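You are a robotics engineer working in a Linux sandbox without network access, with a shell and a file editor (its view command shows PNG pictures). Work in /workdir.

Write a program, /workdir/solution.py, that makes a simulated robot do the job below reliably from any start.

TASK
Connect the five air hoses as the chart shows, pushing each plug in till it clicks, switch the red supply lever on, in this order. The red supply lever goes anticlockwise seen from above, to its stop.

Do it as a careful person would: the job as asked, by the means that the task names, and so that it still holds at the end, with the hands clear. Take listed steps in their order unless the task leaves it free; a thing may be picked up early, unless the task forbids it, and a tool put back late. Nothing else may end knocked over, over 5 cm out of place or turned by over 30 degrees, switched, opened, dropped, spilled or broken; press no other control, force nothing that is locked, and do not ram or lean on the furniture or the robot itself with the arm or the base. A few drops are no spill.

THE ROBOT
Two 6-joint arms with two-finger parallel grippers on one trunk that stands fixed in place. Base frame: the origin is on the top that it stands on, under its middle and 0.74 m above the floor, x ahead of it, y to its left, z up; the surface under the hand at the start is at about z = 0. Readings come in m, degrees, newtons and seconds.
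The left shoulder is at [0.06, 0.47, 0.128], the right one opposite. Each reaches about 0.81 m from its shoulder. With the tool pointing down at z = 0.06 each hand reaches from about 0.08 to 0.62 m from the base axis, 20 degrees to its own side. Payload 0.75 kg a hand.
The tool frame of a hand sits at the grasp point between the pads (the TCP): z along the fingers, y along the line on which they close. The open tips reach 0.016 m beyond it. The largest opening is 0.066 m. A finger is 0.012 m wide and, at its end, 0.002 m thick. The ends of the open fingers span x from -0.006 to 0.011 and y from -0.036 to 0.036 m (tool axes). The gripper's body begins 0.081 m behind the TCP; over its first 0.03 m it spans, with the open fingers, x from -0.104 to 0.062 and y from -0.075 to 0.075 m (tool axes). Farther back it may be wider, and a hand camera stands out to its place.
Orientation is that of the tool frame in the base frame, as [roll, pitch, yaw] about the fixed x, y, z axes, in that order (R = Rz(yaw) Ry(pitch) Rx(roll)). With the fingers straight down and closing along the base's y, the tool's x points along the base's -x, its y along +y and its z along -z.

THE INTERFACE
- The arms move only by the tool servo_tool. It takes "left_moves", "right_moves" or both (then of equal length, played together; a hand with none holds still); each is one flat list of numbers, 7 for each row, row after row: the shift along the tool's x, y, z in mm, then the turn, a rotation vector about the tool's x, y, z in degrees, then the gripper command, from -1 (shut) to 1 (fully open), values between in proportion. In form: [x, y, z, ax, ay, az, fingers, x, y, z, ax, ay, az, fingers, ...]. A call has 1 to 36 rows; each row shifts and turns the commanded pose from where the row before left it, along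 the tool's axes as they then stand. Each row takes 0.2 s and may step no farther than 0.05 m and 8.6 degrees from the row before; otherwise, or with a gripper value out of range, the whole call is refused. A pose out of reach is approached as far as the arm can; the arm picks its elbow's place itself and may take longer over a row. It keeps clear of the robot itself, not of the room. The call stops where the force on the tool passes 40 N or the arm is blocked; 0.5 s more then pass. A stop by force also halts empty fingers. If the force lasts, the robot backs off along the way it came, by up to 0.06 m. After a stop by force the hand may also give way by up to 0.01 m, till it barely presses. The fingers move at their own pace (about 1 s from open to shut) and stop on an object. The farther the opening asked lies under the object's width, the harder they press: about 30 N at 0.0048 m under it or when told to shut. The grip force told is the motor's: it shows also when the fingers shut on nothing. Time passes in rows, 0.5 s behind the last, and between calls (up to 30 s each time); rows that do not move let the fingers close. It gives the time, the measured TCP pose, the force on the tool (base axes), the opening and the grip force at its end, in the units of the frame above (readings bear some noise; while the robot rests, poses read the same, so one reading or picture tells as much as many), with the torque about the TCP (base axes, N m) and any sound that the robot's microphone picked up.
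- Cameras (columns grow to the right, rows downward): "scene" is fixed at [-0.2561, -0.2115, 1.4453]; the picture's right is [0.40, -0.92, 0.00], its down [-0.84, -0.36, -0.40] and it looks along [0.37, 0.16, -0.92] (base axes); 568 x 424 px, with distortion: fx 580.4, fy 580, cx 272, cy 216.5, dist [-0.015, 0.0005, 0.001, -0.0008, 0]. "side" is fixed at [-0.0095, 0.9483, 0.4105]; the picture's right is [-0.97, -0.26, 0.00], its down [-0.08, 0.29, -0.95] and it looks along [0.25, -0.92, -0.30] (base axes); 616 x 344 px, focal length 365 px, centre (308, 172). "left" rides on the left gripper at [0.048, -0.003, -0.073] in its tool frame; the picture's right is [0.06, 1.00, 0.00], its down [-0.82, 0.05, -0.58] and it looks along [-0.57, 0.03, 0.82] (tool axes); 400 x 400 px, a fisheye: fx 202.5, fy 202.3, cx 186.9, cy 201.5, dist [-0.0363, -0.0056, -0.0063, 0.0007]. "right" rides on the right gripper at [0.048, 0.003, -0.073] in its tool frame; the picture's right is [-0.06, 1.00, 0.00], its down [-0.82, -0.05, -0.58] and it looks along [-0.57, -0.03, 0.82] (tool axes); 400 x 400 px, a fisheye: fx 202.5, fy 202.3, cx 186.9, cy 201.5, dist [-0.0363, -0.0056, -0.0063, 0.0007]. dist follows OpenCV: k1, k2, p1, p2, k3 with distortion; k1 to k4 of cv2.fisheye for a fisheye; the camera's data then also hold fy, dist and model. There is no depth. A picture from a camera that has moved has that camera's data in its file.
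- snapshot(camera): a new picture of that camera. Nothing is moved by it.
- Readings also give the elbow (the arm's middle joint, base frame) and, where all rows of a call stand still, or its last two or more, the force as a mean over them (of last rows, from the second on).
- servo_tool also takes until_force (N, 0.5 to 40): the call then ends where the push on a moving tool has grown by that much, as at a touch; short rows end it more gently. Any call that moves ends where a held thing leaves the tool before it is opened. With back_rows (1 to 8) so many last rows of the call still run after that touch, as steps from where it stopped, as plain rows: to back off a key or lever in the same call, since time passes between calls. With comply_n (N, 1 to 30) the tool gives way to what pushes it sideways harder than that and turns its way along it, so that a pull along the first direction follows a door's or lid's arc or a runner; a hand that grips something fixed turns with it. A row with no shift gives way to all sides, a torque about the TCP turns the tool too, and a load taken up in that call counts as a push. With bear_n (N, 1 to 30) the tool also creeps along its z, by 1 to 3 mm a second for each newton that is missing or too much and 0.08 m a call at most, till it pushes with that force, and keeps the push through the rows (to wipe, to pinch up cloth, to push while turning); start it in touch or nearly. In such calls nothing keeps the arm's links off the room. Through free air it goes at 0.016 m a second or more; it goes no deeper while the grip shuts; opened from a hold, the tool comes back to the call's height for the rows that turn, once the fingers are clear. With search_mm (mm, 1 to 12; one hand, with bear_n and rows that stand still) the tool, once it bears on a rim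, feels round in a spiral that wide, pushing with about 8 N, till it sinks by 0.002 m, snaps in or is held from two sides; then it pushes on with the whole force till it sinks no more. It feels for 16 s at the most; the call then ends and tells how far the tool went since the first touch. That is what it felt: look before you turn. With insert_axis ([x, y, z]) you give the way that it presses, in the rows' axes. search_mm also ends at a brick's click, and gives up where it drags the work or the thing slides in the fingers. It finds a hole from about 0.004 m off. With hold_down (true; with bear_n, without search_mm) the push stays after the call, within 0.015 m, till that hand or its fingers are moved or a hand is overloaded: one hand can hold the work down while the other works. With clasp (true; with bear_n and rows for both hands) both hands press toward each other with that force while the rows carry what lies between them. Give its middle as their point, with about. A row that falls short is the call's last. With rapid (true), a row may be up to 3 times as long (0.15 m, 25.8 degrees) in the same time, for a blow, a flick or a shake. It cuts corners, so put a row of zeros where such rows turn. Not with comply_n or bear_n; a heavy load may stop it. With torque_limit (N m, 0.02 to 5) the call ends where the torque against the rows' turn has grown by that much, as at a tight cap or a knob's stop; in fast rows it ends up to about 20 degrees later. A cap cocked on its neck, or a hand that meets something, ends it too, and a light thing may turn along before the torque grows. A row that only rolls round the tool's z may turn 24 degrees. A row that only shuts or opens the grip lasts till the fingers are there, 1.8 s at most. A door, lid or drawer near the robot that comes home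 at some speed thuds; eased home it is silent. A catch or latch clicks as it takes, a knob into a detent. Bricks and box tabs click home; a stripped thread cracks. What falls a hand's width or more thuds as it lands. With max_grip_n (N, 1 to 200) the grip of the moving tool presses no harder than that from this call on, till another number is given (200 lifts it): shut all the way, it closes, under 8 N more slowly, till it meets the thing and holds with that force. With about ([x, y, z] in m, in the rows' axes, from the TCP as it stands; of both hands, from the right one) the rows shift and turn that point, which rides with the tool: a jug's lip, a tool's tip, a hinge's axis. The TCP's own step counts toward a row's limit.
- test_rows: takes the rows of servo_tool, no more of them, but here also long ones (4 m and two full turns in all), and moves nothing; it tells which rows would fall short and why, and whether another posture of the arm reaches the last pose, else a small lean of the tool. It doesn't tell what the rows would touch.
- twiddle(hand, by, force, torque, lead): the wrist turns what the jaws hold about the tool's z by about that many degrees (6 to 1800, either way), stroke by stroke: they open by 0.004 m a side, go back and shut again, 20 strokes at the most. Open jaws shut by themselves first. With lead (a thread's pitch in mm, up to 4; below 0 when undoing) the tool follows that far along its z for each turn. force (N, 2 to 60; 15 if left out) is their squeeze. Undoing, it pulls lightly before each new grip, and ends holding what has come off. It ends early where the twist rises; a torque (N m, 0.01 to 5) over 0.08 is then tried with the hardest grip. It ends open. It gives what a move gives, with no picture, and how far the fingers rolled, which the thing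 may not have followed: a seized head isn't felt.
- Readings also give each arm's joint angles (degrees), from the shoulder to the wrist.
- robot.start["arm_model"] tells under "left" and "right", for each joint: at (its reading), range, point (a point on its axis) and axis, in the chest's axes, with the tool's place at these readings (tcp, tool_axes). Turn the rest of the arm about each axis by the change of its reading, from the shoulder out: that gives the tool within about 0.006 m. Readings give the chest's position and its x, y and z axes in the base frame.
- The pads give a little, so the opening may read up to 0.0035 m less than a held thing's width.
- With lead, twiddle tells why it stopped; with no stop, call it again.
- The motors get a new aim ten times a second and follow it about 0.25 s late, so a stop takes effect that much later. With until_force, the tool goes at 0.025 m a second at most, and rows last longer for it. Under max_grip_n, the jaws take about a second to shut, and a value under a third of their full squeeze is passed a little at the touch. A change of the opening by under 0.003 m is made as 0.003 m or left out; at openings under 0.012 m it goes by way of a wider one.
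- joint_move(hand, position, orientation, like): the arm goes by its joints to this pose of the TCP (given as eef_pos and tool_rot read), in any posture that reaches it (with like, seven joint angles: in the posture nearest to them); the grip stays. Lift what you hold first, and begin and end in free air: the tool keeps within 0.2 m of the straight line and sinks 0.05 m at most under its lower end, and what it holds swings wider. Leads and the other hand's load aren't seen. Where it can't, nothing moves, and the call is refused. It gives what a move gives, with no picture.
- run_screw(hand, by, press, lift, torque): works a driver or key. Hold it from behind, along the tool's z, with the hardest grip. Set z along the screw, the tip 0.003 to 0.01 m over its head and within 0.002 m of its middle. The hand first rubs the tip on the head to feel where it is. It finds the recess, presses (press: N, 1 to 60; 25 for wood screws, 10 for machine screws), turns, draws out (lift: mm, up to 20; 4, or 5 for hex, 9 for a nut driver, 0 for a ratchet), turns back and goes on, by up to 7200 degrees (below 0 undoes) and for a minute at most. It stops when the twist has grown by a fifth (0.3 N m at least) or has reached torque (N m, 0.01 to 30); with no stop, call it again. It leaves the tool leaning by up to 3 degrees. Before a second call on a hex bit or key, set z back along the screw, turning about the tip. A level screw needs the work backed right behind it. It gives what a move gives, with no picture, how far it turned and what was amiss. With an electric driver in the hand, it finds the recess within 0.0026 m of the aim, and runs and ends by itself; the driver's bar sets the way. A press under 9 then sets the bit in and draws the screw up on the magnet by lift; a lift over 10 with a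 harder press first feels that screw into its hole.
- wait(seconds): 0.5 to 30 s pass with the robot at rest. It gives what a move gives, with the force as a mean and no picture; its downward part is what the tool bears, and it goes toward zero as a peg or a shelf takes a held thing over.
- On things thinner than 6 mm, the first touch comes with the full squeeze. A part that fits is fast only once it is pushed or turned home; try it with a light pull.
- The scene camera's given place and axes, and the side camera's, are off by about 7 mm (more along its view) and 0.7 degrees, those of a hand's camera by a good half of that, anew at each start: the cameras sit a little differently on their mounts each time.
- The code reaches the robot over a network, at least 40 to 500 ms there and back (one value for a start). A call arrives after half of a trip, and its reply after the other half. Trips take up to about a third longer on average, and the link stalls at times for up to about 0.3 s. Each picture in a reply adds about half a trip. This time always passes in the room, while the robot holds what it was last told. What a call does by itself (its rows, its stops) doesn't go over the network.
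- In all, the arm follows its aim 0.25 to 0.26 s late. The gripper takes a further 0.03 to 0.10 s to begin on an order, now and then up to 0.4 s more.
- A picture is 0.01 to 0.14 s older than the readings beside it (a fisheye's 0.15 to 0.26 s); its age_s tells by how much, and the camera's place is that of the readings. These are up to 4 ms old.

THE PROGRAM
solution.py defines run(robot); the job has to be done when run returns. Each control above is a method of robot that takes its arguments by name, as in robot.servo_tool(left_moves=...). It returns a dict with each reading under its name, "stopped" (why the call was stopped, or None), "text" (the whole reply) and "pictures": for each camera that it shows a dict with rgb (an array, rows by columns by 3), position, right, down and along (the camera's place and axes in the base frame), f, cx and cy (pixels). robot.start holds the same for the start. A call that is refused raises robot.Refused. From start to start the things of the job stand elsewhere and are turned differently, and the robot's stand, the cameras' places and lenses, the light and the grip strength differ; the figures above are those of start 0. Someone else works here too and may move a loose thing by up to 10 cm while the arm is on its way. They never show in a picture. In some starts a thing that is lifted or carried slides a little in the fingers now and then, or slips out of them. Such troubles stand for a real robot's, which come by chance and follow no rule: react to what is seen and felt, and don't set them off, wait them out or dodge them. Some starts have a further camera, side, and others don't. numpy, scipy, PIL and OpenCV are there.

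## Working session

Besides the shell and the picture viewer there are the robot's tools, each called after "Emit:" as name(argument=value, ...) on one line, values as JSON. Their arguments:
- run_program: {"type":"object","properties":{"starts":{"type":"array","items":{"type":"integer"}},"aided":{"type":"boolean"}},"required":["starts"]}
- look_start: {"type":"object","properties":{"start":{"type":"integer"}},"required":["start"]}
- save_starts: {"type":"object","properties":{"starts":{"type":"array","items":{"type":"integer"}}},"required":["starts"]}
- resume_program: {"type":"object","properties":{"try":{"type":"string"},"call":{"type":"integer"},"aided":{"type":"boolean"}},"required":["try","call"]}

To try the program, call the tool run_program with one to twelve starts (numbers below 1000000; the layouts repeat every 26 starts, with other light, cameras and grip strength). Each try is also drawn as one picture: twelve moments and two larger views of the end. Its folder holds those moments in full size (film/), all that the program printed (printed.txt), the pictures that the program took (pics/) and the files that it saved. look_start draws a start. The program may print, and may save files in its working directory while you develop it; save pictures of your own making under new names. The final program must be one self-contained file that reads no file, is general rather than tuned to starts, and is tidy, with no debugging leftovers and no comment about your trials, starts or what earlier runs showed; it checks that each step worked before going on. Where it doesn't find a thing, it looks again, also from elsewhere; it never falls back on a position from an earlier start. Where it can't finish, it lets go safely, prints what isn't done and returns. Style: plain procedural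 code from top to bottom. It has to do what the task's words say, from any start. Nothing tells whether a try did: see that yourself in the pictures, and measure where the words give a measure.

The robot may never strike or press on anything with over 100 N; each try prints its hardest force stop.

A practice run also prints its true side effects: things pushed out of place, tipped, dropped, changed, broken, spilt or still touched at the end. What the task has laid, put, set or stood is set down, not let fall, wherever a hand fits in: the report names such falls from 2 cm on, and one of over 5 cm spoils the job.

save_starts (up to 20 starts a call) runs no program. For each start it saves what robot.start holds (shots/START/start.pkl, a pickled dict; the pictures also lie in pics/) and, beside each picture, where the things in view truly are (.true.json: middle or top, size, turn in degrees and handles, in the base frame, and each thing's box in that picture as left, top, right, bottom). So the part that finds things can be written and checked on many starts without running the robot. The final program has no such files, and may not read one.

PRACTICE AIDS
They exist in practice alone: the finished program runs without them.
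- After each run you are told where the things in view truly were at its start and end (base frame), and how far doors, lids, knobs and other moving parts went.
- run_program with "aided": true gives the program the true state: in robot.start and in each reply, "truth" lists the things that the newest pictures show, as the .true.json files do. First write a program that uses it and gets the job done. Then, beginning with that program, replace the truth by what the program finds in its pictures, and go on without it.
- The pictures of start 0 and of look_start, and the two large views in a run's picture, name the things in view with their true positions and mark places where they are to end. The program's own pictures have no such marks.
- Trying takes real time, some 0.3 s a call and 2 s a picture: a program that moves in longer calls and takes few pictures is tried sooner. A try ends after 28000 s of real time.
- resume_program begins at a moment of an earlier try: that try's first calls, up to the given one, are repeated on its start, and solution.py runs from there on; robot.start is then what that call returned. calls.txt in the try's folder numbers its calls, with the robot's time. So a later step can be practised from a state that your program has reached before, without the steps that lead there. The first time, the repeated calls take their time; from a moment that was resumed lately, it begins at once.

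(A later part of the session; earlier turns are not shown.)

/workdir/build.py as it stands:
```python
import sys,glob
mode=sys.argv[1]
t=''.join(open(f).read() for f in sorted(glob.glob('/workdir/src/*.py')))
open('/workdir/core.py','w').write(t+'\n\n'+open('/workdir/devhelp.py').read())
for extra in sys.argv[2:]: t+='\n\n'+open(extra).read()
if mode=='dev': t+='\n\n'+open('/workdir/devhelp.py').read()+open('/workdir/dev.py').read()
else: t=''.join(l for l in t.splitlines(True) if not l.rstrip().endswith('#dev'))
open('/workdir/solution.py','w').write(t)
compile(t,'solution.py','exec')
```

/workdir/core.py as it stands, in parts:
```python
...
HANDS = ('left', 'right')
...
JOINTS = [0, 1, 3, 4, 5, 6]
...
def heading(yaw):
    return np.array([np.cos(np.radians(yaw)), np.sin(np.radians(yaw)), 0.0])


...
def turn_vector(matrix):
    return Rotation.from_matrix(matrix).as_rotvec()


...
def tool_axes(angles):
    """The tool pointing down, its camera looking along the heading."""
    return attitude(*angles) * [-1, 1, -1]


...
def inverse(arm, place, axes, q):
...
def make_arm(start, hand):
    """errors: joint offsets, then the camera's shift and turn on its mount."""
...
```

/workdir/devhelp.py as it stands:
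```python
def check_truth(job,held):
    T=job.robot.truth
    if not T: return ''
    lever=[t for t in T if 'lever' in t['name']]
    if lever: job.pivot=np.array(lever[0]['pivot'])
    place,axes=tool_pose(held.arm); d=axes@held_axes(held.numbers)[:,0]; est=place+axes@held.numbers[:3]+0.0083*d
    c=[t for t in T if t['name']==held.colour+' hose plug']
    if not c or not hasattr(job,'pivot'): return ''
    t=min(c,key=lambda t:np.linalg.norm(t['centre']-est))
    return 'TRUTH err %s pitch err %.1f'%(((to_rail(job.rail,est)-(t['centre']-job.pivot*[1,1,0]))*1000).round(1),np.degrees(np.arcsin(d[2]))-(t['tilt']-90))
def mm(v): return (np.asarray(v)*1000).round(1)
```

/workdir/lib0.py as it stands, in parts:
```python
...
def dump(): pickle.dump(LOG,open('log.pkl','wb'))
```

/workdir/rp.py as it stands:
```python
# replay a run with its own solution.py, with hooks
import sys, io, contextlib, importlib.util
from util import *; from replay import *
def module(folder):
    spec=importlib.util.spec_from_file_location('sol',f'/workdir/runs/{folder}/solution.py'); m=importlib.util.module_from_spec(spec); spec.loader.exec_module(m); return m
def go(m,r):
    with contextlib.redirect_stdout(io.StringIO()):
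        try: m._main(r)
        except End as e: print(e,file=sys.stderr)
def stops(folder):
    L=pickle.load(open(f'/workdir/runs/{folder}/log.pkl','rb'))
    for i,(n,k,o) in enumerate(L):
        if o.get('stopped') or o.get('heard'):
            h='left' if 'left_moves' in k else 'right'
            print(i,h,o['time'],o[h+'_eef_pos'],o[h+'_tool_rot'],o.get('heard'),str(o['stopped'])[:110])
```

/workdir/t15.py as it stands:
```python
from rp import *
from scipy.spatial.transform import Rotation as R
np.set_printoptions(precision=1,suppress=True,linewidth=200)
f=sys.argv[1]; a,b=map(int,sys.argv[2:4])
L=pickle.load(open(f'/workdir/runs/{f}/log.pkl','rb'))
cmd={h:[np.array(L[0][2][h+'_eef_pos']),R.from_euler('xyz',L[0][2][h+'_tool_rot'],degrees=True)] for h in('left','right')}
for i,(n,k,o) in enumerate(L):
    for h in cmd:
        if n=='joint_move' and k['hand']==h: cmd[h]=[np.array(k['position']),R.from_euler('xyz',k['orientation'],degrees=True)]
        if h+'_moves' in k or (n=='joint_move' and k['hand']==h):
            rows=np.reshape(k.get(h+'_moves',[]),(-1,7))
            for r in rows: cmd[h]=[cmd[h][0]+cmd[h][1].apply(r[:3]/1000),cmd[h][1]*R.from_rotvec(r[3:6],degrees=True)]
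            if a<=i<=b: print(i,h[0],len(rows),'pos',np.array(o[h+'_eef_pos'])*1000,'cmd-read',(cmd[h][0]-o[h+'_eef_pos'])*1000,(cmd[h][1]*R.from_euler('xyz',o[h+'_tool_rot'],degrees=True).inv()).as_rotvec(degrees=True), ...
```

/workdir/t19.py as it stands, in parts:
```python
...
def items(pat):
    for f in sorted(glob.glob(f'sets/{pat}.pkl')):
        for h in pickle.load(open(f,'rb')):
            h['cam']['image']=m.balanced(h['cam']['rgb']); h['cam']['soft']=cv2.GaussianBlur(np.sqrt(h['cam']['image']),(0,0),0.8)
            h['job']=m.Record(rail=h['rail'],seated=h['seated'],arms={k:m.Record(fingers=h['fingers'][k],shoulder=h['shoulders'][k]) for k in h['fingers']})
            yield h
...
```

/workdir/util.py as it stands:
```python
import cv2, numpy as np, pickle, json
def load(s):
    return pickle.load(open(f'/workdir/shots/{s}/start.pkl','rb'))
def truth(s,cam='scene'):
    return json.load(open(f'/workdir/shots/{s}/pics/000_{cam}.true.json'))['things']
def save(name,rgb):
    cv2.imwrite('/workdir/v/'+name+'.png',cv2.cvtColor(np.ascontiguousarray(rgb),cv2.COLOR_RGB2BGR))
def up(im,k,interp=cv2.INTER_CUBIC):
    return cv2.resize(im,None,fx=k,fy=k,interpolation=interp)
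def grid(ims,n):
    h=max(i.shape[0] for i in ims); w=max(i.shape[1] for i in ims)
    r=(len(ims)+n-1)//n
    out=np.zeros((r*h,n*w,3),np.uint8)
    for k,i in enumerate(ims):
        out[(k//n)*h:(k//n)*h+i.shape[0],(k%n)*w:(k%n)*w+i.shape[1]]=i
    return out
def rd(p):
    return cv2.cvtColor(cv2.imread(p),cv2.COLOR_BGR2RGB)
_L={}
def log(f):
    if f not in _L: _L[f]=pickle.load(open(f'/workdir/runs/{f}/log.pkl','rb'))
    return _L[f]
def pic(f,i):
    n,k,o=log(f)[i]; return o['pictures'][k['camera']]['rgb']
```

```bash
cd /workdir && cat > t23.py <<'E'
from util import *
import sys
from scipy.spatial.transform import Rotation as R
np.set_printoptions(precision=1,suppress=True,linewidth=200)
out=[]
for f in sys.argv[1:]:
    L=log(f)
    cmd={h:[np.array(L[0][2][h+'_eef_pos']),R.from_euler('xyz',L[0][2][h+'_tool_rot'],degrees=True)] for h in('left','right')}
    prev=L[0][2]
    for i,(n,k,o) in enumerate(L):
        for h in cmd:
            if n=='joint_move' and k['hand']==h: cmd[h]=[np.array(k['position']),R.from_euler('xyz',k['orientation'],degrees=True)]
            if h+'_moves' in k:
                rows=np.reshape(k.get(h+'_moves',[]),(-1,7)); c0=cmd[h][0].copy()
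                for r in rows: cmd[h]=[cmd[h][0]+cmd[h][1].apply(r[:3]/1000),cmd[h][1]*R.from_rotvec(r[3:6],degrees=True)]
                p=np.array(o[h+'_eef_pos']); d=np.linalg.norm(cmd[h][0]-p)*1000
                rot=np.linalg.norm((cmd[h][1]*R.from_euler('xyz',o[h+'_tool_rot'],degrees=True).inv()).as_rotvec(degrees=True))
                prog=np.linalg.norm(p-prev[h+'_eef_pos'])*1000
                st=o['stopped'] or ''
                if d>22 or 'blocked' in st:
                    out.append((d,f[-2:],i,h[0],len(rows),rot,prog,np.linalg.norm(cmd[h][0]-c0)*1000,np.linalg.norm(o.get(h+'_mean force',o[h+'_ft_force'])),o['time']-prev['time'],st[11:16]+st[29:50],o.get('heard') or ''))
                if st: cmd[h]=[p,R.from_euler('xyz',o[h+'_tool_rot'],degrees=True)]
        if 'time' in o and 'left_eef_pos' in o: prev=o
for r in sorted(out): print('d %.0f %s #%d %s rows %d rot %.1f prog %.1f step %.0f F %.0f dt %.1f %s %s'%r)
E
python3 t23.py 012_start0 012_start5 | awk 'NR%1==0' | head -130
```

```text
d 22 t0 #448 l rows 3 rot 2.0 prog 0.1 step 12 F 13 dt 1.2  
d 22 t0 #674 l rows 4 rot 2.2 prog 17.4 step 33 F 6 dt 1.4  
d 23 t0 #539 r rows 3 rot 2.4 prog 5.2 step 10 F 7 dt 1.2  
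d 23 t5 #453 l rows 3 rot 2.8 prog 0.2 step 10 F 8 dt 1.2  
d 23 t0 #323 l rows 3 rot 2.6 prog 1.6 step 11 F 11 dt 1.2  
d 23 t0 #604 l rows 4 rot 2.2 prog 0.4 step 15 F 8 dt 1.4  
d 23 t0 #122 l rows 4 rot 2.4 prog 18.3 step 35 F 6 dt 1.4  
d 23 t5 #363 l rows 4 rot 2.3 prog 0.7 step 15 F 8 dt 1.4  
d 24 t0 #414 r rows 4 rot 2.1 prog 2.9 step 16 F 10 dt 1.3  
d 24 t0 #283 r rows 4 rot 2.3 prog 0.2 step 15 F 8 dt 1.4  
d 24 t5 #553 r rows 4 rot 2.3 prog 1.3 step 12 F 7 dt 1.4  
d 24 t0 #463 l rows 3 rot 2.6 prog 0.1 step 12 F 6 dt 1.2  
d 24 t5 #568 l rows 4 rot 2.4 prog 23.5 step 19 F 18 dt 1.8  
d 24 t5 #251 r rows 3 rot 3.4 prog 2.3 step 10 F 20 dt 1.3  
d 24 t0 #290 r rows 4 rot 2.5 prog 1.4 step 15 F 7 dt 1.5  
d 25 t0 #785 l rows 4 rot 2.8 prog 6.1 step 13 F 7 dt 1.4  
d 25 t0 #456 l rows 3 rot 2.4 prog 0.3 step 12 F 6 dt 1.1  
d 25 t0 #54 l rows 3 rot 0.8 prog 0.1 step 3 F 3 dt 0.8  
d 25 t0 #635 r rows 3 rot 3.2 prog 0.6 step 10 F 14 dt 1.2  
d 25 t5 #149 l rows 3 rot 3.9 prog 4.9 step 8 F 21 dt 1.2  snap
d 25 t5 #479 r rows 3 rot 2.3 prog 14.8 step 29 F 14 dt 1.3  
d 25 t5 #422 l rows 3 rot 3.5 prog 0.4 step 8 F 15 dt 1.3  
d 25 t0 #206 r rows 4 rot 2.8 prog 15.9 step 35 F 5 dt 1.4  
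d 25 t5 #474 r rows 3 rot 2.4 prog 26.5 step 12 F 17 dt 1.7  
d 26 t0 #642 r rows 3 rot 3.3 prog 0.9 step 10 F 10 dt 1.1  
d 26 t0 #82 l rows 3 rot 3.3 prog 4.0 step 11 F 14 dt 1.1  
d 26 t5 #322 l rows 4 rot 2.8 prog 16.9 step 36 F 6 dt 1.4  
d 26 t5 #409 l rows 3 rot 3.8 prog 0.8 step 9 F 12 dt 1.2  
d 26 t0 #174 r rows 3 rot 3.4 prog 1.1 step 10 F 18 dt 1.2  
d 26 t5 #574 l rows 4 rot 1.9 prog 15.5 step 31 F 18 dt 1.6  
d 26 t0 #187 r rows 3 rot 3.6 prog 0.7 step 8 F 20 dt 1.2  
d 26 t5 #284 r rows 4 rot 3.0 prog 15.9 step 37 F 5 dt 1.4  
d 26 t0 #342 l rows 4 rot 1.0 prog 29.5 step 56 F 4 dt 1.4  
d 26 t0 #846 r rows 4 rot 2.8 prog 5.7 step 13 F 6 dt 1.4  
d 27 t0 #71 l rows 4 rot 2.8 prog 14.6 step 34 F 5 dt 1.4  
d 27 t5 #510 l rows 4 rot 3.4 prog 4.2 step 14 F 11 dt 1.4  
d 27 t0 #723 l rows 3 rot 4.5 prog 0.8 step 6 F 22 dt 1.2  
d 27 t0 #710 l rows 3 rot 4.1 prog 0.7 step 9 F 24 dt 1.2  
d 27 t5 #191 l rows 3 rot 3.4 prog 3.7 step 10 F 15 dt 1.2  
d 27 t0 #751 l rows 4 rot 2.8 prog 3.5 step 13 F 9 dt 1.4  
d 28 t5 #103 r rows 4 rot 3.1 prog 3.9 step 13 F 10 dt 1.4  
d 28 t0 #724 l rows 3 rot 4.5 prog 4.5 step 6 F 22 dt 1.2  snap
d 29 t0 #251 r rows 4 rot 3.1 prog 1.4 step 14 F 17 dt 1.4  
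d 30 t5 #204 l rows 3 rot 3.5 prog 1.1 step 10 F 16 dt 1.2  
d 30 t0 #575 l rows 3 rot 3.8 prog 1.3 step 10 F 24 dt 1.2  
d 30 t0 #376 r rows 4 rot 3.4 prog 0.6 step 15 F 17 dt 1.4  
d 31 t0 #343 l rows 4 rot 0.9 prog 17.8 step 22 F 3 dt 0.9  
d 31 t0 #217 r rows 4 rot 3.4 prog 0.7 step 14 F 15 dt 1.4  
d 31 t5 #423 l rows 3 rot 4.5 prog 1.6 step 8 F 21 dt 1.2  
d 32 t0 #471 l rows 4 rot 2.9 prog 3.5 step 15 F 9 dt 1.4  
d 32 t0 #505 l rows 4 rot 3.2 prog 4.9 step 16 F 8 dt 1.5  
d 32 t0 #324 l rows 4 rot 3.4 prog 4.5 step 13 F 12 dt 1.4  
d 32 t5 #333 l rows 4 rot 3.6 prog 3.2 step 16 F 18 dt 1.5  
d 32 t0 #439 l rows 3 rot 3.1 prog 8.8 step 28 F 6 dt 1.2  
d 32 t0 #711 l rows 3 rot 5.2 prog 0.3 step 5 F 28 dt 1.2  
d 33 t5 #454 l rows 3 rot 3.7 prog 1.3 step 12 F 14 dt 1.3  
d 33 t5 #410 l rows 3 rot 4.6 prog 0.4 step 8 F 20 dt 1.3  
d 33 t5 #554 r rows 4 rot 3.3 prog 5.5 step 16 F 9 dt 1.5  
d 33 t5 #252 r rows 3 rot 4.5 prog 0.3 step 10 F 28 dt 1.3  
d 34 t0 #188 r rows 3 rot 4.7 prog 0.5 step 8 F 22 dt 1.2  
d 34 t0 #175 r rows 3 rot 4.6 prog 0.4 step 9 F 26 dt 1.3  
d 34 t5 #606 l rows 4 rot 3.7 prog 1.5 step 17 F 22 dt 1.4  
d 35 t0 #883 l rows 4 rot 3.5 prog 0.8 step 18 F 13 dt 1.4  
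d 35 t0 #876 l rows 4 rot 3.3 prog 0.1 step 15 F 10 dt 1.4  
d 35 t0 #816 r rows 4 rot 4.1 prog 1.4 step 15 F 16 dt 1.4  
d 36 t0 #712 l rows 3 rot 5.5 prog 2.0 step 5 F 29 dt 1.2  
d 36 t0 #449 l rows 4 rot 3.0 prog 0.1 step 15 F 16 dt 1.4  
d 36 t0 #576 l rows 3 rot 4.8 prog 0.8 step 7 F 28 dt 1.1  
d 36 t5 #411 l rows 3 rot 4.9 prog 2.7 step 6 F 21 dt 1.2  
d 36 t5 #547 r rows 4 rot 3.4 prog 0.0 step 16 F 16 dt 1.4  
d 37 t0 #291 r rows 4 rot 4.0 prog 5.7 step 19 F 9 dt 1.4  
d 37 t0 #189 r rows 3 rot 5.0 prog 4.2 step 7 F 24 dt 1.2  snap
d 37 t0 #540 r rows 4 rot 3.9 prog 1.9 step 17 F 20 dt 1.4  
d 37 t5 #424 l rows 3 rot 5.3 prog 1.1 step 7 F 26 dt 1.3  
d 37 t0 #83 l rows 4 rot 4.6 prog 1.7 step 13 F 22 dt 1.5  
d 37 t0 #643 r rows 4 rot 4.6 prog 0.7 step 13 F 15 dt 1.4  
d 37 t0 #605 l rows 4 rot 3.5 prog 2.9 step 18 F 10 dt 1.4  
d 38 t0 #464 l rows 4 rot 3.8 prog 0.1 step 15 F 15 dt 1.4  
d 38 t5 #294 r rows 4 rot 4.5 prog 1.8 step 19 F 21 dt 1.4  
d 39 t5 #364 l rows 4 rot 4.1 prog 1.8 step 18 F 14 dt 1.5  
d 39 t0 #457 l rows 4 rot 3.6 prog 0.2 step 15 F 10 dt 1.5  
d 39 t5 #253 r rows 3 rot 5.2 prog 0.5 step 6 F 28 dt 1.2  
d 39 t5 #205 l rows 3 rot 4.9 prog 0.8 step 11 F 23 dt 1.2  
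d 40 t5 #192 l rows 4 rot 4.8 prog 0.4 step 13 F 26 dt 1.5  
d 40 t5 #425 l rows 3 rot 5.3 prog 4.1 step 7 F 25 dt 1.2  snap
d 40 t0 #176 r rows 3 rot 5.4 prog 0.2 step 6 F 27 dt 1.2  
d 40 t0 #415 r rows 4 rot 4.1 prog 1.0 step 19 F 17 dt 1.4  
d 41 t0 #284 r rows 4 rot 3.6 prog 0.3 step 18 F 13 dt 1.4  
d 41 t0 #713 l rows 3 rot 6.2 prog 0.8 step 7 F 34 dt 1.2  
d 41 t0 #577 l rows 3 rot 5.8 prog 1.2 step 6 F 31 dt 1.2  
d 42 t5 #455 l rows 4 rot 5.0 prog 3.4 step 13 F 18 dt 1.4  
d 42 t0 #84 l rows 3 rot 5.1 prog 4.5 step 9 F 23 dt 1.1  snap
d 42 t0 #752 l rows 4 rot 4.4 prog 3.6 step 18 F 14 dt 1.4  
d 43 t5 #104 r rows 4 rot 4.7 prog 4.6 step 20 F 20 dt 1.5  
d 43 t0 #252 r rows 4 rot 4.4 prog 3.4 step 18 F 16 dt 1.4  
d 44 t0 #377 r rows 4 rot 4.7 prog 3.8 step 17 F 15 dt 1.4  
d 44 t5 #206 l rows 3 rot 5.5 prog 4.3 step 8 F 24 dt 1.2  snap
d 44 t0 #218 r rows 4 rot 5.1 prog 4.1 step 17 F 17 dt 1.4  
d 44 t0 #786 l rows 4 rot 4.6 prog 1.4 step 21 F 20 dt 1.4  
d 44 t5 #412 l rows 3 rot 5.9 prog 0.3 step 8 F 30 dt 1.3  
d 44 t5 #254 r rows 3 rot 5.9 prog 1.6 step 6 F 33 dt 1.2  
d 45 t5 #511 l rows 4 rot 4.6 prog 1.6 step 19 F 20 dt 1.4  
d 45 t0 #578 l rows 3 rot 6.2 prog 3.9 step 7 F 31 dt 1.3  snap
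d 46 t0 #177 r rows 3 rot 6.4 prog 0.5 step 6 F 30 dt 1.2  
d 46 t0 #847 r rows 4 rot 4.6 prog 1.8 step 22 F 19 dt 1.4  
d 46 t0 #325 l rows 4 rot 4.8 prog 1.7 step 16 F 22 dt 1.4  
d 47 t0 #644 r rows 4 rot 5.6 prog 3.7 step 13 F 22 dt 1.5  
d 47 t5 #607 l rows 4 rot 5.0 prog 0.7 step 13 F 26 dt 1.4  
d 47 t5 #255 r rows 3 rot 6.4 prog 5.3 step 8 F 31 dt 1.3  snap
d 47 t0 #817 r rows 4 rot 5.4 prog 1.4 step 13 F 24 dt 1.4  
d 47 t5 #193 l rows 3 rot 5.7 prog 0.4 step 8 F 29 dt 1.2  
d 48 t5 #295 r rows 4 rot 5.2 prog 5.0 step 14 F 24 dt 1.4  snap
d 49 t0 #472 l rows 4 rot 4.9 prog 4.1 step 22 F 18 dt 1.4  
d 50 t5 #413 l rows 3 rot 6.8 prog 0.6 step 6 F 35 dt 1.3  
d 50 t0 #884 l rows 4 rot 5.4 prog 4.1 step 20 F 19 dt 1.4  
d 50 t0 #541 r rows 4 rot 5.2 prog 0.9 step 14 F 24 dt 1.4  
d 51 t5 #334 l rows 4 rot 5.1 prog 3.1 step 22 F 20 dt 1.4  
d 52 t5 #555 r rows 4 rot 5.1 prog 3.8 step 23 F 16 dt 1.4  
d 52 t0 #178 r rows 3 rot 7.0 prog 0.4 step 7 F 34 dt 1.2  
d 53 t5 #456 l rows 4 rot 5.7 prog 0.5 step 12 F 25 dt 1.4  
d 54 t0 #326 l rows 3 rot 5.8 prog 4.0 step 11 F 26 dt 1.2  snap
d 55 t0 #506 l rows 4 rot 5.2 prog 0.1 step 24 F 23 dt 1.4  
d 55 t5 #194 l rows 3 rot 6.5 prog 0.7 step 8 F 33 dt 1.2  
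d 56 t5 #608 l rows 3 rot 6.0 prog 0.5 step 10 F 29 dt 1.3  
d 57 t0 #606 l rows 5 rot 5.9 prog 4.7 step 25 F 19 dt 1.6  
d 57 t0 #818 r rows 3 rot 6.3 prog 0.5 step 11 F 27 dt 1.2  
d 58 t5 #365 l rows 4 rot 5.7 prog 4.3 step 24 F 20 dt 1.4  
d 59 t0 #344 l rows 6 rot 0.8 prog 0.3 step 29 F 4 dt 0.8  
d 59 t0 #416 r rows 4 rot 6.0 prog 4.4 step 24 F 13 dt 1.5  
d 60 t0 #645 r rows 4 rot 6.8 prog 0.4 step 13 F 30 dt 1.4  
```

```bash
cd /workdir && python3 t23.py 012_start0 012_start5 012_start3 012_start12 | awk '$2>=56' | head -90; python3 t15.py 012_start0 341 346
```

```text
d 56 t3 #511 l rows 3 rot 7.0 prog 0.9 step 7 F 34 dt 1.5  
d 56 t5 #608 l rows 3 rot 6.0 prog 0.5 step 10 F 29 dt 1.3  
d 57 12 #751 r rows 4 rot 6.2 prog 0.4 step 19 F 21 dt 1.4  
d 57 t0 #606 l rows 5 rot 5.9 prog 4.7 step 25 F 19 dt 1.6  
d 57 t0 #818 r rows 3 rot 6.3 prog 0.5 step 11 F 27 dt 1.2  
d 58 t5 #365 l rows 4 rot 5.7 prog 4.3 step 24 F 20 dt 1.4  
d 59 t0 #344 l rows 6 rot 0.8 prog 0.3 step 29 F 4 dt 0.8  
d 59 t0 #416 r rows 4 rot 6.0 prog 4.4 step 24 F 13 dt 1.5  
d 60 t0 #645 r rows 4 rot 6.8 prog 0.4 step 13 F 30 dt 1.4  
d 60 t0 #753 l rows 4 rot 5.8 prog 1.1 step 19 F 25 dt 1.4  
d 60 t0 #787 l rows 4 rot 5.9 prog 1.0 step 17 F 25 dt 1.4  
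d 60 t0 #542 r rows 3 rot 6.3 prog 0.6 step 11 F 27 dt 1.2  
d 60 t5 #512 l rows 4 rot 6.3 prog 1.4 step 17 F 26 dt 1.5  
d 62 t3 #239 l rows 4 rot 6.3 prog 4.2 step 12 F 25 dt 1.6  snap
d 62 t5 #105 r rows 4 rot 6.3 prog 2.0 step 21 F 28 dt 1.4  
d 62 t5 #195 l rows 3 rot 7.3 prog 0.9 step 8 F 33 dt 1.3  
d 62 t0 #292 r rows 5 rot 6.1 prog 1.7 step 28 F 23 dt 1.6  
d 63 t5 #457 l rows 3 rot 6.7 prog 0.4 step 10 F 32 dt 1.3  
d 63 t0 #352 l rows 13 rot 1.5 prog 219.3 step 222 F 10 dt 4.1  
d 63 12 #339 r rows 3 rot 7.5 prog 0.1 step 9 F 28 dt 1.3  
d 63 t0 #253 r rows 4 rot 6.4 prog 0.4 step 20 F 24 dt 1.4  
d 63 12 #544 l rows 5 rot 6.3 prog 4.7 step 27 F 16 dt 1.7  
d 63 12 #301 l rows 4 rot 6.6 prog 4.0 step 13 F 22 dt 1.5  snap
d 63 t0 #378 r rows 4 rot 6.5 prog 0.4 step 20 F 27 dt 1.4  
d 63 t0 #848 r rows 4 rot 6.3 prog 0.9 step 18 F 26 dt 1.4  
d 64 t0 #350 l rows 18 rot 1.3 prog 319.1 step 318 F 11 dt 4.6  
d 64 t0 #219 r rows 4 rot 6.8 prog 0.3 step 20 F 26 dt 1.4  
d 64 t0 #819 r rows 3 rot 6.9 prog 4.2 step 10 F 28 dt 1.2  snap
d 65 12 #626 r rows 4 rot 6.7 prog 1.3 step 22 F 22 dt 1.5  
d 65 t5 #609 l rows 3 rot 7.0 prog 0.8 step 10 F 31 dt 1.2  
d 66 t0 #349 l rows 3 rot 1.3 prog 20.5 step 20 F 5 dt 1.2  
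d 66 t3 #647 l rows 5 rot 6.2 prog 3.7 step 26 F 26 dt 1.8  
d 66 t0 #347 l rows 5 rot 1.2 prog 46.4 step 51 F 4 dt 1.7  
d 66 t0 #348 l rows 1 rot 1.2 prog 0.2 step 0 F 4 dt 1.0  
d 67 t3 #459 l rows 5 rot 6.0 prog 3.4 step 29 F 18 dt 1.8  
d 67 12 #501 r rows 4 rot 6.6 prog 1.2 step 22 F 24 dt 1.5  
d 67 t3 #572 r rows 4 rot 6.5 prog 1.4 step 19 F 20 dt 1.7  
d 68 t0 #345 l rows 5 rot 0.8 prog 0.1 step 9 F 5 dt 0.8  
d 69 12 #752 r rows 4 rot 7.4 prog 0.3 step 12 F 26 dt 1.6 row 4: the arm was blocked 
d 69 t0 #646 r rows 3 rot 7.8 prog 0.1 step 10 F 34 dt 1.2  
d 70 t0 #788 l rows 4 rot 6.9 prog 4.6 step 14 F 26 dt 1.4  snap
d 70 t0 #543 r rows 3 rot 7.2 prog 1.1 step 11 F 29 dt 1.4 row 3: the arm was blocked 
d 70 t0 #346 l rows 3 rot 0.8 prog 0.4 step 3 F 3 dt 1.2  
d 70 t0 #473 l rows 4 rot 6.5 prog 1.0 step 22 F 24 dt 1.4  
d 70 t5 #513 l rows 4 rot 7.2 prog 4.4 step 14 F 24 dt 1.4  snap
d 71 12 #340 r rows 3 rot 8.5 prog 0.9 step 9 F 29 dt 1.1 row 3: the arm was blocked 
d 71 t5 #335 l rows 4 rot 6.7 prog 0.9 step 22 F 24 dt 1.5  
d 71 t5 #610 l rows 3 rot 7.9 prog 5.5 step 10 F 33 dt 1.5 row 3 the arm was blocked; snap
d 72 t5 #458 l rows 3 rot 8.0 prog 0.8 step 10 F 32 dt 1.1 row 3 the arm was blocked; 
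d 73 t5 #556 r rows 4 rot 7.1 prog 1.9 step 23 F 23 dt 1.5  
d 73 t0 #885 l rows 4 rot 7.2 prog 0.1 step 23 F 29 dt 1.4  
d 73 t0 #754 l rows 4 rot 6.9 prog 0.8 step 14 F 29 dt 1.4  
d 73 t0 #507 l rows 4 rot 7.0 prog 0.2 step 19 F 25 dt 1.4  
d 74 t5 #106 r rows 4 rot 7.4 prog 4.1 step 15 F 26 dt 1.4  snap
d 74 t0 #849 r rows 4 rot 7.5 prog 3.8 step 14 F 26 dt 1.4  snap
d 75 t0 #379 r rows 4 rot 7.7 prog 1.9 step 14 F 24 dt 1.5 row 4: the arm was blocked 
d 76 t0 #254 r rows 4 rot 7.9 prog 0.8 step 13 F 31 dt 1.5 row 4: the arm was blocked 
d 76 12 #627 r rows 4 rot 8.0 prog 4.2 step 16 F 21 dt 1.3 row 4: the arm was blocked snap
d 77 t0 #220 r rows 4 rot 8.2 prog 0.7 step 13 F 31 dt 1.4 row 4: the arm was blocked 
d 78 12 #465 l rows 5 rot 7.5 prog 0.2 step 25 F 21 dt 1.8 row 5 the arm was blocked; 
d 78 t0 #647 r rows 3 rot 8.8 prog 1.0 step 10 F 34 dt 1.0 row 3: the arm was blocked 
d 80 12 #265 r rows 5 rot 7.4 prog 0.9 step 26 F 28 dt 1.8 row 5: the arm was blocked 
d 81 t3 #573 r rows 4 rot 8.0 prog 1.7 step 16 F 26 dt 1.4 row 4: the arm was blocked 
d 82 12 #502 r rows 4 rot 8.2 prog 0.5 step 16 F 25 dt 1.3 row 4: the arm was blocked 
d 82 t0 #607 l rows 5 rot 7.5 prog 1.7 step 27 F 30 dt 1.7  
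d 83 t5 #366 l rows 5 rot 7.6 prog 0.2 step 26 F 27 dt 1.6  
d 84 t5 #336 l rows 4 rot 8.2 prog 4.2 step 16 F 29 dt 1.3 row 4 the arm was blocked; snap
d 84 t0 #417 r rows 5 rot 8.0 prog 2.2 step 27 F 28 dt 1.6  
d 85 t0 #474 l rows 4 rot 7.7 prog 1.0 step 16 F 27 dt 1.3 row 4 the arm was blocked; 
d 86 t0 #293 r rows 5 rot 8.1 prog 0.8 step 24 F 22 dt 1.9 row 5: the arm was blocked 
d 86 t0 #755 l rows 4 rot 8.3 prog 0.7 step 13 F 1 dt 1.1 row 3 the arm was blocked; 
d 87 t5 #557 r rows 4 rot 8.8 prog 4.3 step 18 F 26 dt 1.3 row 4: the arm was blocked snap
d 88 t0 #886 l rows 4 rot 8.6 prog 0.5 step 15 F 33 dt 1.2 row 4 the arm was blocked; 
d 88 t0 #508 l rows 4 rot 8.3 prog 0.5 step 16 F 30 dt 1.2 row 4 the arm was blocked; 
d 91 12 #545 l rows 5 rot 7.7 prog 1.0 step 29 F 17 dt 1.6 row 5 the arm was blocked; 
d 94 t3 #648 l rows 5 rot 8.4 prog 0.7 step 29 F 29 dt 1.6 row 5 the arm was blocked; 
d 95 t3 #460 l rows 5 rot 8.2 prog 0.8 step 28 F 31 dt 1.6 row 5 the arm was blocked; 
d 98 t0 #608 l rows 4 rot 9.1 prog 4.1 step 19 F 15 dt 1.1 row 3 the arm was blocked; snap
d 102 t5 #367 l rows 4 rot 9.3 prog 1.1 step 18 F 17 dt 1.2 row 3 the arm was blocked; 
d 104 t0 #418 r rows 4 rot 9.8 prog 1.1 step 20 F 13 dt 1.0 row 3: the arm was blocked 
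d 142 12 #67 l rows 15 rot 57.0 prog 73.2 step 216 F 5 dt 2.0  
d 160 t3 #426 r rows 23 rot 37.0 prog 132.5 step 291 F 6 dt 3.7 row 1): the force on the t 
d 174 12 #68 l rows 6 rot 56.9 prog 37.4 step 40 F 5 dt 1.9  
d 182 t3 #427 r rows 15 rot 10.0 prog 10.5 step 184 F 7 dt 3.1 row 5: the force on the to 
d 182 12 #69 l rows 6 rot 56.9 prog 10.1 step 10 F 5 dt 1.9  
d 185 12 #73 l rows 7 rot 56.9 prog 9.7 step 10 F 5 dt 2.1  
d 186 12 #72 l rows 7 rot 56.9 prog 9.5 step 10 F 5 dt 2.1  
d 186 12 #70 l rows 7 rot 56.9 prog 7.1 step 7 F 5 dt 2.1  
d 188 12 #71 l rows 7 rot 56.9 prog 6.6 step 8 F 5 dt 2.1  
d 192 12 #86 l rows 8 rot 57.0 prog 19.8 step 20 F 5 dt 2.3  
342 l 4 pos [172.2 372.7  95.1] cmd-read [  3.9  -3.7 -25.9] [-0.3 -0.2  1. ] F [ 0.2 -0.3  3.6] w38.0  
343 l 4 pos [169.3 374.3  77.6] cmd-read [  2.7  -3.2 -30.4] [-0.4 -0.1  0.8] F [0.2 0.1 2.9] w38.0  
344 l 6 pos [169.3 374.3  77.3] cmd-read [  1.6  -4.3 -59.1] [-0.6 -0.   0.6] F [0.6 0.4 3.7] w38.0  
345 l 5 pos [169.2 374.3  77.2] cmd-read [ -0.4  -4.4 -68. ] [-0.6  0.   0.5] F [ 0.3 -0.4  4.6] w38.0  
346 l 3 pos [169.1 374.6  77. ] cmd-read [ -2.3  -4.8 -69.8] [-0.6  0.   0.5] F [0.3 0.4 3.8] w38.0  
```

```bash
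cd /workdir && python3 build.py dev && cat > t24.py <<'E'
from util import *
import sys
from core import *
R=Rotation
np.set_printoptions(precision=1,suppress=True,linewidth=200)
out=[]
for f in sys.argv[1:]:
    L=log(f); arms={h:make_arm(L[0][2],h) for h in HANDS}
    cmd={h:[np.array(L[0][2][h+'_eef_pos']),R.from_euler('xyz',L[0][2][h+'_tool_rot'],degrees=True)] for h in('left','right')}
    prev=L[0][2]
    for i,(n,k,o) in enumerate(L):
        for h in cmd:
            if n=='joint_move' and k['hand']==h: cmd[h]=[np.array(k['position']),R.from_euler('xyz',k['orientation'],degrees=True)]
            if h+'_moves' in k:
                rows=np.reshape(k.get(h+'_moves',[]),(-1,7)); c0=cmd[h][0].copy()
                for r in rows: cmd[h]=[cmd[h][0]+cmd[h][1].apply(r[:3]/1000),cmd[h][1]*R.from_rotvec(r[3:6],degrees=True)]
                p=np.array(o[h+'_eef_pos']); d=np.linalg.norm(cmd[h][0]-p)*1000
                prog=np.linalg.norm(p-prev[h+'_eef_pos'])*1000
                st=o['stopped'] or ''
                if (d>58 or 'blocked' in st) and prog<8 and d<110 and not np.any(rows[-1,:6]):
                    q=np.radians(o[h+'_joint angles'])[JOINTS]; qc=inverse(arms[h],cmd[h][0],cmd[h][1].as_matrix(),q)
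                    e=np.degrees(qc-q)
                    out.append((np.abs(e).max(),f[-2:],i,h[0],len(rows),str(e),d,np.linalg.norm(cmd[h][0]-c0)*1000,st[11:16]+st[29:50],o.get('heard') or ''))
                if st: cmd[h]=[p,R.from_euler('xyz',o[h+'_tool_rot'],degrees=True)]
        if 'time' in o and 'left_eef_pos' in o: prev=o
for r in sorted(out): print('e %.1f %s #%d %s rows %d %s d %.0f step %.0f %s %s'%r)
E
python3 t24.py 012_start0 012_start5 012_start3 012_start12 | awk '$2>6.6' | cut -c1-130; python3 - <<'E'
from util import *
L=log('012_start12')
for i in (66,67,68):
    t=L[i][2]['text']; print(i,L[i][0],[l for l in t.splitlines() if not l.startswith(('right','chest'))])
L=log('012_start0')
for i in (343,344):
    t=L[i][2]['text']; print(i,L[i][0],[l for l in t.splitlines() if not l.startswith(('right','chest'))])
print(L[220][2]['stopped'])
E
```

```text
e 6.7 t0 #473 l rows 4 [-6.7 -0.6 -1.6 -2.3 -0.1 -0.2] d 70 step 22  
e 6.7 t0 #885 l rows 4 [-6.7 -0.4 -2.  -2.2 -0.4  0. ] d 73 step 23  
e 6.7 t5 #556 r rows 4 [-6.7 -0.5 -1.6 -2.4 -0.3  0.2] d 73 step 23  
e 6.8 t3 #572 r rows 4 [-6.8 -0.5 -1.4 -2.2  0.3 -0.1] d 67 step 19  
e 6.8 12 #501 r rows 4 [-6.8 -0.6 -1.3 -2.4 -0.  -0.1] d 67 step 22  
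e 6.9 t5 #195 l rows 3 [-6.9 -0.5 -2.3 -3.  -1.9 -0.4] d 62 step 8  
e 6.9 12 #301 l rows 4 [-6.9 -0.6 -1.3 -2.9 -0.2  0.3] d 63 step 13  snap
e 6.9 t0 #788 l rows 4 [-6.9 -0.5 -1.4 -2.7 -0.6  0.1] d 70 step 14  snap
e 6.9 t0 #507 l rows 4 [-6.9 -0.5 -1.4 -2.3 -1.1 -0.2] d 73 step 19  
e 6.9 t5 #513 l rows 4 [-6.9 -0.3 -1.7 -2.8 -0.3  0.4] d 70 step 14  snap
e 7.0 t5 #609 l rows 3 [-7.  -0.4 -2.  -2.9 -1.5 -0.2] d 65 step 10  
e 7.0 t0 #819 r rows 3 [-7.  -0.7 -1.3 -2.8 -0.9  0.4] d 64 step 10  snap
e 7.0 t5 #457 l rows 3 [-7.  -0.5 -1.7 -2.9 -1.   0.1] d 63 step 10  
e 7.1 t5 #106 r rows 4 [-7.1 -0.6 -1.5 -2.7 -0.9  0.2] d 74 step 15  snap
e 7.2 t0 #849 r rows 4 [-7.2 -0.7 -1.4 -2.8 -0.7  0.3] d 74 step 14  snap
e 7.3 t0 #754 l rows 4 [-7.3 -0.4 -1.7 -2.7 -0.9 -0.4] d 73 step 14  
e 7.3 t0 #607 l rows 5 [-7.3 -0.6 -1.4 -2.3 -0.8 -0.2] d 82 step 27  
e 7.4 t0 #379 r rows 4 [-7.4 -0.6 -1.5 -2.7 -0.9  0.2] d 75 step 14 row 4: the arm was blocked 
e 7.4 12 #265 r rows 5 [-7.4 -0.3 -1.4 -2.7 -0.4 -0.2] d 80 step 26 row 5: the arm was blocked 
e 7.4 12 #465 l rows 5 [-7.4 -0.7 -0.8 -2.7 -0.6  0.1] d 78 step 25 row 5 the arm was blocked; 
e 7.4 t5 #366 l rows 5 [-7.4 -0.2 -2.1 -2.4 -0.3 -0.2] d 83 step 26  
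e 7.4 t0 #417 r rows 5 [-7.4 -0.7 -1.2 -2.3 -0.8  0.1] d 84 step 27  
e 7.4 12 #752 r rows 4 [-7.4 -0.4 -1.6 -3.2 -0.   0.4] d 69 step 12 row 4: the arm was blocked 
e 7.5 12 #339 r rows 3 [-7.5 -0.8 -1.6 -3.  -1.   0.1] d 63 step 9  
e 7.5 t0 #543 r rows 3 [-7.5 -0.3 -2.2 -3.  -1.2 -0.4] d 70 step 11 row 3: the arm was blocked 
e 7.5 t0 #254 r rows 4 [-7.5 -0.6 -1.2 -2.8 -1.5  0.3] d 76 step 13 row 4: the arm was blocked 
e 7.5 12 #627 r rows 4 [-7.5 -0.7 -1.2 -3.5  0.6  0.8] d 76 step 16 row 4: the arm was blocked snap
e 7.5 t0 #646 r rows 3 [-7.5 -0.9 -1.8 -2.8 -1.4  0.1] d 69 step 10  
e 7.6 t0 #293 r rows 5 [-7.6 -0.6 -1.6 -2.5 -0.6  0.2] d 86 step 24 row 5: the arm was blocked 
e 7.6 t5 #610 l rows 3 [-7.6 -0.8 -1.6 -3.1 -1.6  0.1] d 71 step 10 row 3 the arm was blocked; snap
e 7.6 t0 #220 r rows 4 [-7.6 -0.6 -1.4 -2.9 -1.5  0.4] d 77 step 13 row 4: the arm was blocked 
e 7.9 t5 #336 l rows 4 [-7.9 -0.7 -1.4 -2.9 -0.4  0.3] d 84 step 16 row 4 the arm was blocked; snap
e 7.9 t5 #557 r rows 4 [-7.9 -0.8 -1.3 -2.9 -0.6  0.8] d 87 step 18 row 4: the arm was blocked snap
e 8.1 t5 #458 l rows 3 [-8.1 -0.7 -1.7 -3.3 -1.2  0.5] d 72 step 10 row 3 the arm was blocked; 
e 8.1 t0 #474 l rows 4 [-8.1 -0.7 -1.5 -2.8 -0.2 -0.3] d 85 step 16 row 4 the arm was blocked; 
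e 8.1 t3 #648 l rows 5 [-8.1 -0.9 -1.1 -2.5 -0.6 -0.1] d 94 step 29 row 5 the arm was blocked; 
e 8.2 t3 #573 r rows 4 [-8.2 -0.5 -1.5 -2.8  0.2  0.2] d 81 step 16 row 4: the arm was blocked 
e 8.2 t0 #886 l rows 4 [-8.2 -0.7 -1.5 -2.9 -1.2  0. ] d 88 step 15 row 4 the arm was blocked; 
e 8.2 t3 #460 l rows 5 [-8.2 -1.1 -0.9 -2.3 -0.8 -0.5] d 95 step 28 row 5 the arm was blocked; 
e 8.3 12 #545 l rows 5 [-8.3 -0.4 -1.3 -2.4 -0.  -0.8] d 91 step 29 row 5 the arm was blocked; 
e 8.3 t0 #508 l rows 4 [-8.3 -0.6 -1.4 -2.9 -1.2 -0.3] d 88 step 16 row 4 the arm was blocked; 
e 8.3 12 #502 r rows 4 [-8.3 -0.5 -1.5 -3.  -0.1  0.1] d 82 step 16 row 4: the arm was blocked 
e 8.5 t0 #647 r rows 3 [-8.5 -0.9 -1.9 -3.1 -1.7  0.1] d 78 step 10 row 3: the arm was blocked 
e 8.6 12 #340 r rows 3 [-8.6 -0.8 -1.8 -3.4 -1.1  0. ] d 71 step 9 row 3: the arm was blocked 
e 8.6 t0 #755 l rows 4 [-8.6 -0.5 -1.7 -3.2 -1.2 -0.3] d 86 step 13 row 3 the arm was blocked; 
e 8.7 t0 #608 l rows 4 [-8.7 -0.6 -1.4 -2.8 -0.6 -0. ] d 98 step 19 row 3 the arm was blocked; snap
e 9.0 t5 #367 l rows 4 [-9.  -0.7 -1.4 -2.9 -1.  -0.4] d 102 step 18 row 3 the arm was blocked; 
e 9.2 t0 #418 r rows 4 [-9.2 -0.4 -2.1 -3.  -0.7  0. ] d 104 step 20 row 3: the arm was blocked 
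e 16.9 t0 #344 l rows 6 [  0.2  10.8   5.7   0.7 -16.9   0.2] d 59 step 29  
e 17.2 t0 #348 l rows 1 [  0.9   7.7   8.4   0.5 -17.2   1. ] d 66 step 0  
e 19.6 t0 #345 l rows 5 [  0.6  12.4   6.7   0.9 -19.6   0.4] d 68 step 9  
e 20.2 t0 #346 l rows 3 [  1.   12.6   7.1   1.1 -20.2   0.6] d 70 step 3  
66 snapshot ['taken']
67 servo_tool ['time: 135.5', 'left_eef_pos: [0.206, 0.4487, 0.057]', 'left_tool_rot: [179.0, 10.2, -126.1]', 'left_ft_force: [4.6, -1.3, -1.2]', 'left_torque: [-0.06, -0.24, -0.1]', 'left_gripper_width: 0.017', 'left_gripper_force: 33.2', 'left_joint angles: [22.0, -33.8, 0.0, 155.3, -11.9, 57.6, 82.3]', 'left_elbow: [-0.049, 0.514, 0.4101]', "left hand out of reach, approached as far as the arm can: row 4 (row 4: the arm would meet the robot's body; short by 0.013 m and 3.0 degrees)", "left joints allow a turn about the tool's z of: [100.0, 0.0]"]
68 servo_tool ['time: 137.4', 'left_eef_pos: [0.2221, 0.4825, 0.057]', 'left_tool_rot: [178.4, 9.4, -126.3]', 'left_ft_force: [-4.1, -1.2, -1.0]', 'left_mean force: [-4.58, 0.06, -0.74]', 'left_torque: [0.13, 0.22, 0.03]', 'left_gripper_width: 0.017', 'left_gripper_force: 33.2', 'left_joint angles: [6.6, -31.2, 0.0, 153.8, -11.0, 54.7, 66.6]', 'left_elbow: [-0.044, 0.4821, 0.4161]', "left joints allow a turn about the tool's z of: [240.0, -110.0]"]
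343 servo_tool ['time: 617.8', 'left_eef_pos: [0.1693, 0.3743, 0.0776]', 'left_tool_rot: [168.4, 1.6, -122.9]', 'left_ft_force: [0.2, 0.1, 2.9]', 'left_torque: [0.1, 0.12, -0.01]', 'left_gripper_width: 0.038', 'left_gripper_force: 0.1', 'left_joint angles: [41.0, -25.0, 0.0, 145.4, 0.1, 71.3, 98.2]', 'left_elbow: [0.005, 0.518, 0.425]', "left hand out of reach, approached as far as the arm can: row 2 (row 2: the arm would meet the robot's body; short by 0.004 m and 0.0 degrees)", "left joints allow a turn about the tool's z of: [20.0, -70.0]", 'stops so far: 3']
344 servo_tool ['time: 618.6', 'left_eef_pos: [0.1693, 0.3743, 0.0773]', 'left_tool_rot: [168.3, 1.6, -122.9]', 'left_ft_force: [0.6, 0.4, 3.7]', 'left_torque: [0.15, 0.13, 0.0]', 'left_gripper_width: 0.038', 'left_gripper_force: 0.1', 'left_joint angles: [41.0, -24.9, 0.0, 145.5, 0.1, 71.2, 98.2]', 'left_elbow: [0.005, 0.518, 0.425]', "left hand out of reach, approached as far as the arm can: row 1 (row 1: the arm would meet the robot's body; short by 0.007 m and 0.0 degrees)", "left joints allow a turn about the tool's z of: [20.0, -70.0]", 'stops so far: 3']
stopped in row 4 (right hand): the arm was blocked; the commanded pose is now the measured one
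```

```bash
cd /workdir && python3 - <<'E'
from util import *
L=log('012_start12')
print({k:v for k,v in L[67][2].items() if k!='text' and not k.startswith(('left_','right_','chest'))})
import glob,re
for f in sorted(glob.glob('runs/01[012]_*')):
    f=f[5:]
    try: L=log(f)
    except Exception as e: continue
    for i,(n,k,o) in enumerate(L):
        if 'out of reach' in o.get('text',''):
            h='left' if 'left_moves' in k else 'right'
            print(f,i,h,o[h+'_eef_pos'],o[h+'_tool_rot'],len(k.get(h+'_moves',[]))//7,re.search(r'can: (.*)',o['text'])[1][:110])
E
cat > exp.py <<'E'
def run(robot):
    import pickle
    arm = make_arm(robot.start, 'left'); res = []
    start = arm.command
    for az in (-90, -40, 10):
        for rel in range(-150, 151, 30):
            for lean in (-12, 0, 12):
                for pitch in (0, 20):
                    for z in (0.016, 0.058):
                        if z > 0.02 and (lean or az != -40): continue
                        ang = (az + rel, lean, pitch)
                        P = [(np.r_[(arm.shoulder + 0.33 * heading(az))[:2], 0.2], tool_axes((az + rel / 2, 0, 0))),
                             (np.r_[(arm.shoulder + 0.33 * heading(az))[:2], z], tool_axes(ang))]
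                        P += [(np.r_[(arm.shoulder + r * heading(az))[:2], z], tool_axes(ang)) for r in np.arange(0.28, 0.095, -0.01)]
                        rows = []; c = start
                        for p, a in P:
                            rows += [*(c[1].T @ (p - c[0]) * 1000), *np.degrees(turn_vector(c[1].T @ a)), 0.15]; c = (p, a)
                        try: t = robot.r.test_rows(left_moves=[round(float(v), 3) for v in rows])
                        except robot.Refused as e: t = {'text': 'REFUSED ' + str(e)}
                        res.append((az, rel, lean, pitch, z, t))
    pickle.dump(res, open('res.pkl', 'wb')); print(len(res))
E
python3 build.py dev exp.py
```

```text
{'stopped': None, 'time': 135.5, 'left hand out of reach, approached as far as the arm can': "row 4 (row 4: the arm would meet the robot's body; short by 0.013 m and 3.0 degrees)", "left joints allow a turn about the tool's z of": [100.0, 0.0], 'truth': [{'name': 'green air hose', 'centre': [0.218, 0.233, 0.003], 'corners': [[0.203, 0.078, 0.008], [0.203, 0.078, 0.008], [0.233, 0.388, 0.008], [0.233, 0.388, 0.008]], 'top_z': 0.008}, {'name': 'green hose plug', 'centre': [0.235, 0.415, 0.008], 'size': [0.016, 0.018, 0.042], 'yaw': 90.0, 'tilt': 90, 'foot_top_z': [0.0, 0.016]}, {'name': 'green hose plug', 'centre': [0.201, 0.051, 0.008], 'size': [0.016, 0.018, 0.042], 'yaw': 32.0, 'tilt': 90, 'foot_top_z': [0.0, 0.016]}, {'name': 'blue air hose', 'centre': [0.184, -0.305, 0.003], 'corners': [[0.185, -0.149, 0.008], [0.184, -0.461, 0.008], [0.184, -0.461, 0.008], [0.185, -0.149, 0.008]], 'top_z': 0.008}, {'name': 'blue hose plug', 'centre': [0.185, -0.122, 0.008], 'size': [0.016, 0.018, 0.042], 'yaw': 67.0, 'tilt': 90, 'foot_top_z': [0.0, 0.016]}, {'name': 'blue hose plug', 'centre': [0.183,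 -0.488, 0.008], 'size': [0.016, 0.018, 0.042], 'yaw': 37.0, 'tilt': 90, 'foot_top_z': [0.0, 0.016]}, {'name': 'yellow air hose', 'centre': [0.163, 0.294, 0.015], 'corners': [[0.167, 0.143, 0.008], [0.167, 0.143, 0.008], [0.195, 0.433, 0.046], [0.195, 0.433, 0.046]], 'top_z': 0.046}, {'name': 'yellow hose plug', 'centre': [0.21, 0.455, 0.046], 'size': [0.016, 0.018, 0.042], 'yaw': 68.0, 'tilt': 90, 'foot_top_z': [0.038, 0.054]}, {'name': 'yellow hose plug', 'centre': [0.166, 0.116, 0.008], 'size': [0.016, 0.018, 0.042], 'yaw': 6.0, 'tilt': 90, 'foot_top_z': [0.0, 0.016]}, {'name': 'red air hose', 'centre': [0.041, 0.133, 0.003], 'corners': [[0.016, 0.287, 0.008], [0.066, -0.021, 0.008], [0.066, -0.021, 0.008], [0.016, 0.287, 0.008]], 'top_z': 0.008}, {'name': 'red hose plug', 'centre': [0.011, 0.313, 0.008], 'size': [0.016, 0.018, 0.042], 'yaw': 69.0, 'tilt': 90, 'foot_top_z': [0.0, 0.016]}, {'name': 'red hose plug', 'centre': [0.07, -0.048, 0.008], 'size': [0.016, 0.018, 0.042], 'yaw': 54.0, 'tilt': 90, 'foot_top_z': [0.0, 0.016]}, {'name': 'black air hose', 'centre': [0.125, -0.172, 0.003], 'corners': [[0.126, -0.016, 0.008], [0.124, -0.328, 0.008], [0.124, -0.328, 0.008], [0.126, -0.016, 0.008]], 'top_z': 0.008}, {'name': 'black hose plug', 'centre': [0.126, 0.011, 0.008], 'size': [0.016, 0.018, 0.042], 'yaw': 95.0, 'tilt': 90, 'foot_top_z': [0.0, 0.016]}, {'name': 'black hose plug', 'centre': [0.124, -0.355, 0.008], 'size': [0.016, 0.018, 0.042], 'yaw': 37.0, 'tilt': 90, 'foot_top_z': [0.0, 0.016]}, {'name': 'red supply lever', 'centre': [0.319, 0.155, 0.09], 'handles': [[0.319, 0.141, 0.091]], 'moves': 'turns', 'axis': [0.0, 0.0, 1.0], 'pivot': [0.319, 0.169, 0.09], 'now': 0.0, 'shut_open': [0.0, 90.0]}], 'pictures': {}}
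012_start0 52 left [0.1727, 0.3639, 0.036] [169.4, 10.5, -119.5] 5 row 3 (row 3: the arm would meet the robot's body; short by 0.008 m and 0.0 degrees)
012_start0 53 left [0.1727, 0.3642, 0.0358] [169.3, 10.5, -119.5] 5 row 1 (row 1: the arm would meet the robot's body; short by 0.003 m and 0.0 degrees)
012_start0 54 left [0.1727, 0.3643, 0.0358] [169.3, 10.5, -119.5] 3 row 1 (row 1: the arm would meet the robot's body; short by 0.004 m and 0.0 degrees)
012_start0 129 left [0.1684, 0.3678, 0.0952] [168.1, 20.7, -118.5] 21 row 19 (row 19: the arm would meet the robot's body; short by 0.02 m and 0.0 degrees)
012_start0 342 left [0.1722, 0.3727, 0.0951] [168.4, 1.6, -122.9] 4 row 2 (row 2: the arm would meet the robot's body; short by 0.027 m and 1.0 degrees)
012_start0 343 left [0.1693, 0.3743, 0.0776] [168.4, 1.6, -122.9] 4 row 2 (row 2: the arm would meet the robot's body; short by 0.004 m and 0.0 degrees)
012_start0 344 left [0.1693, 0.3743, 0.0773] [168.3, 1.6, -122.9] 6 row 1 (row 1: the arm would meet the robot's body; short by 0.007 m and 0.0 degrees)
012_start0 345 left [0.1692, 0.3743, 0.0772] [168.3, 1.6, -122.9] 5 row 1 (row 1: the arm would meet the robot's body; short by 0.003 m and 0.0 degrees)
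012_start12 67 left [0.206, 0.4487, 0.057] [179.0, 10.2, -126.1] 15 row 4 (row 4: the arm would meet the robot's body; short by 0.013 m and 3.0 degrees)
```

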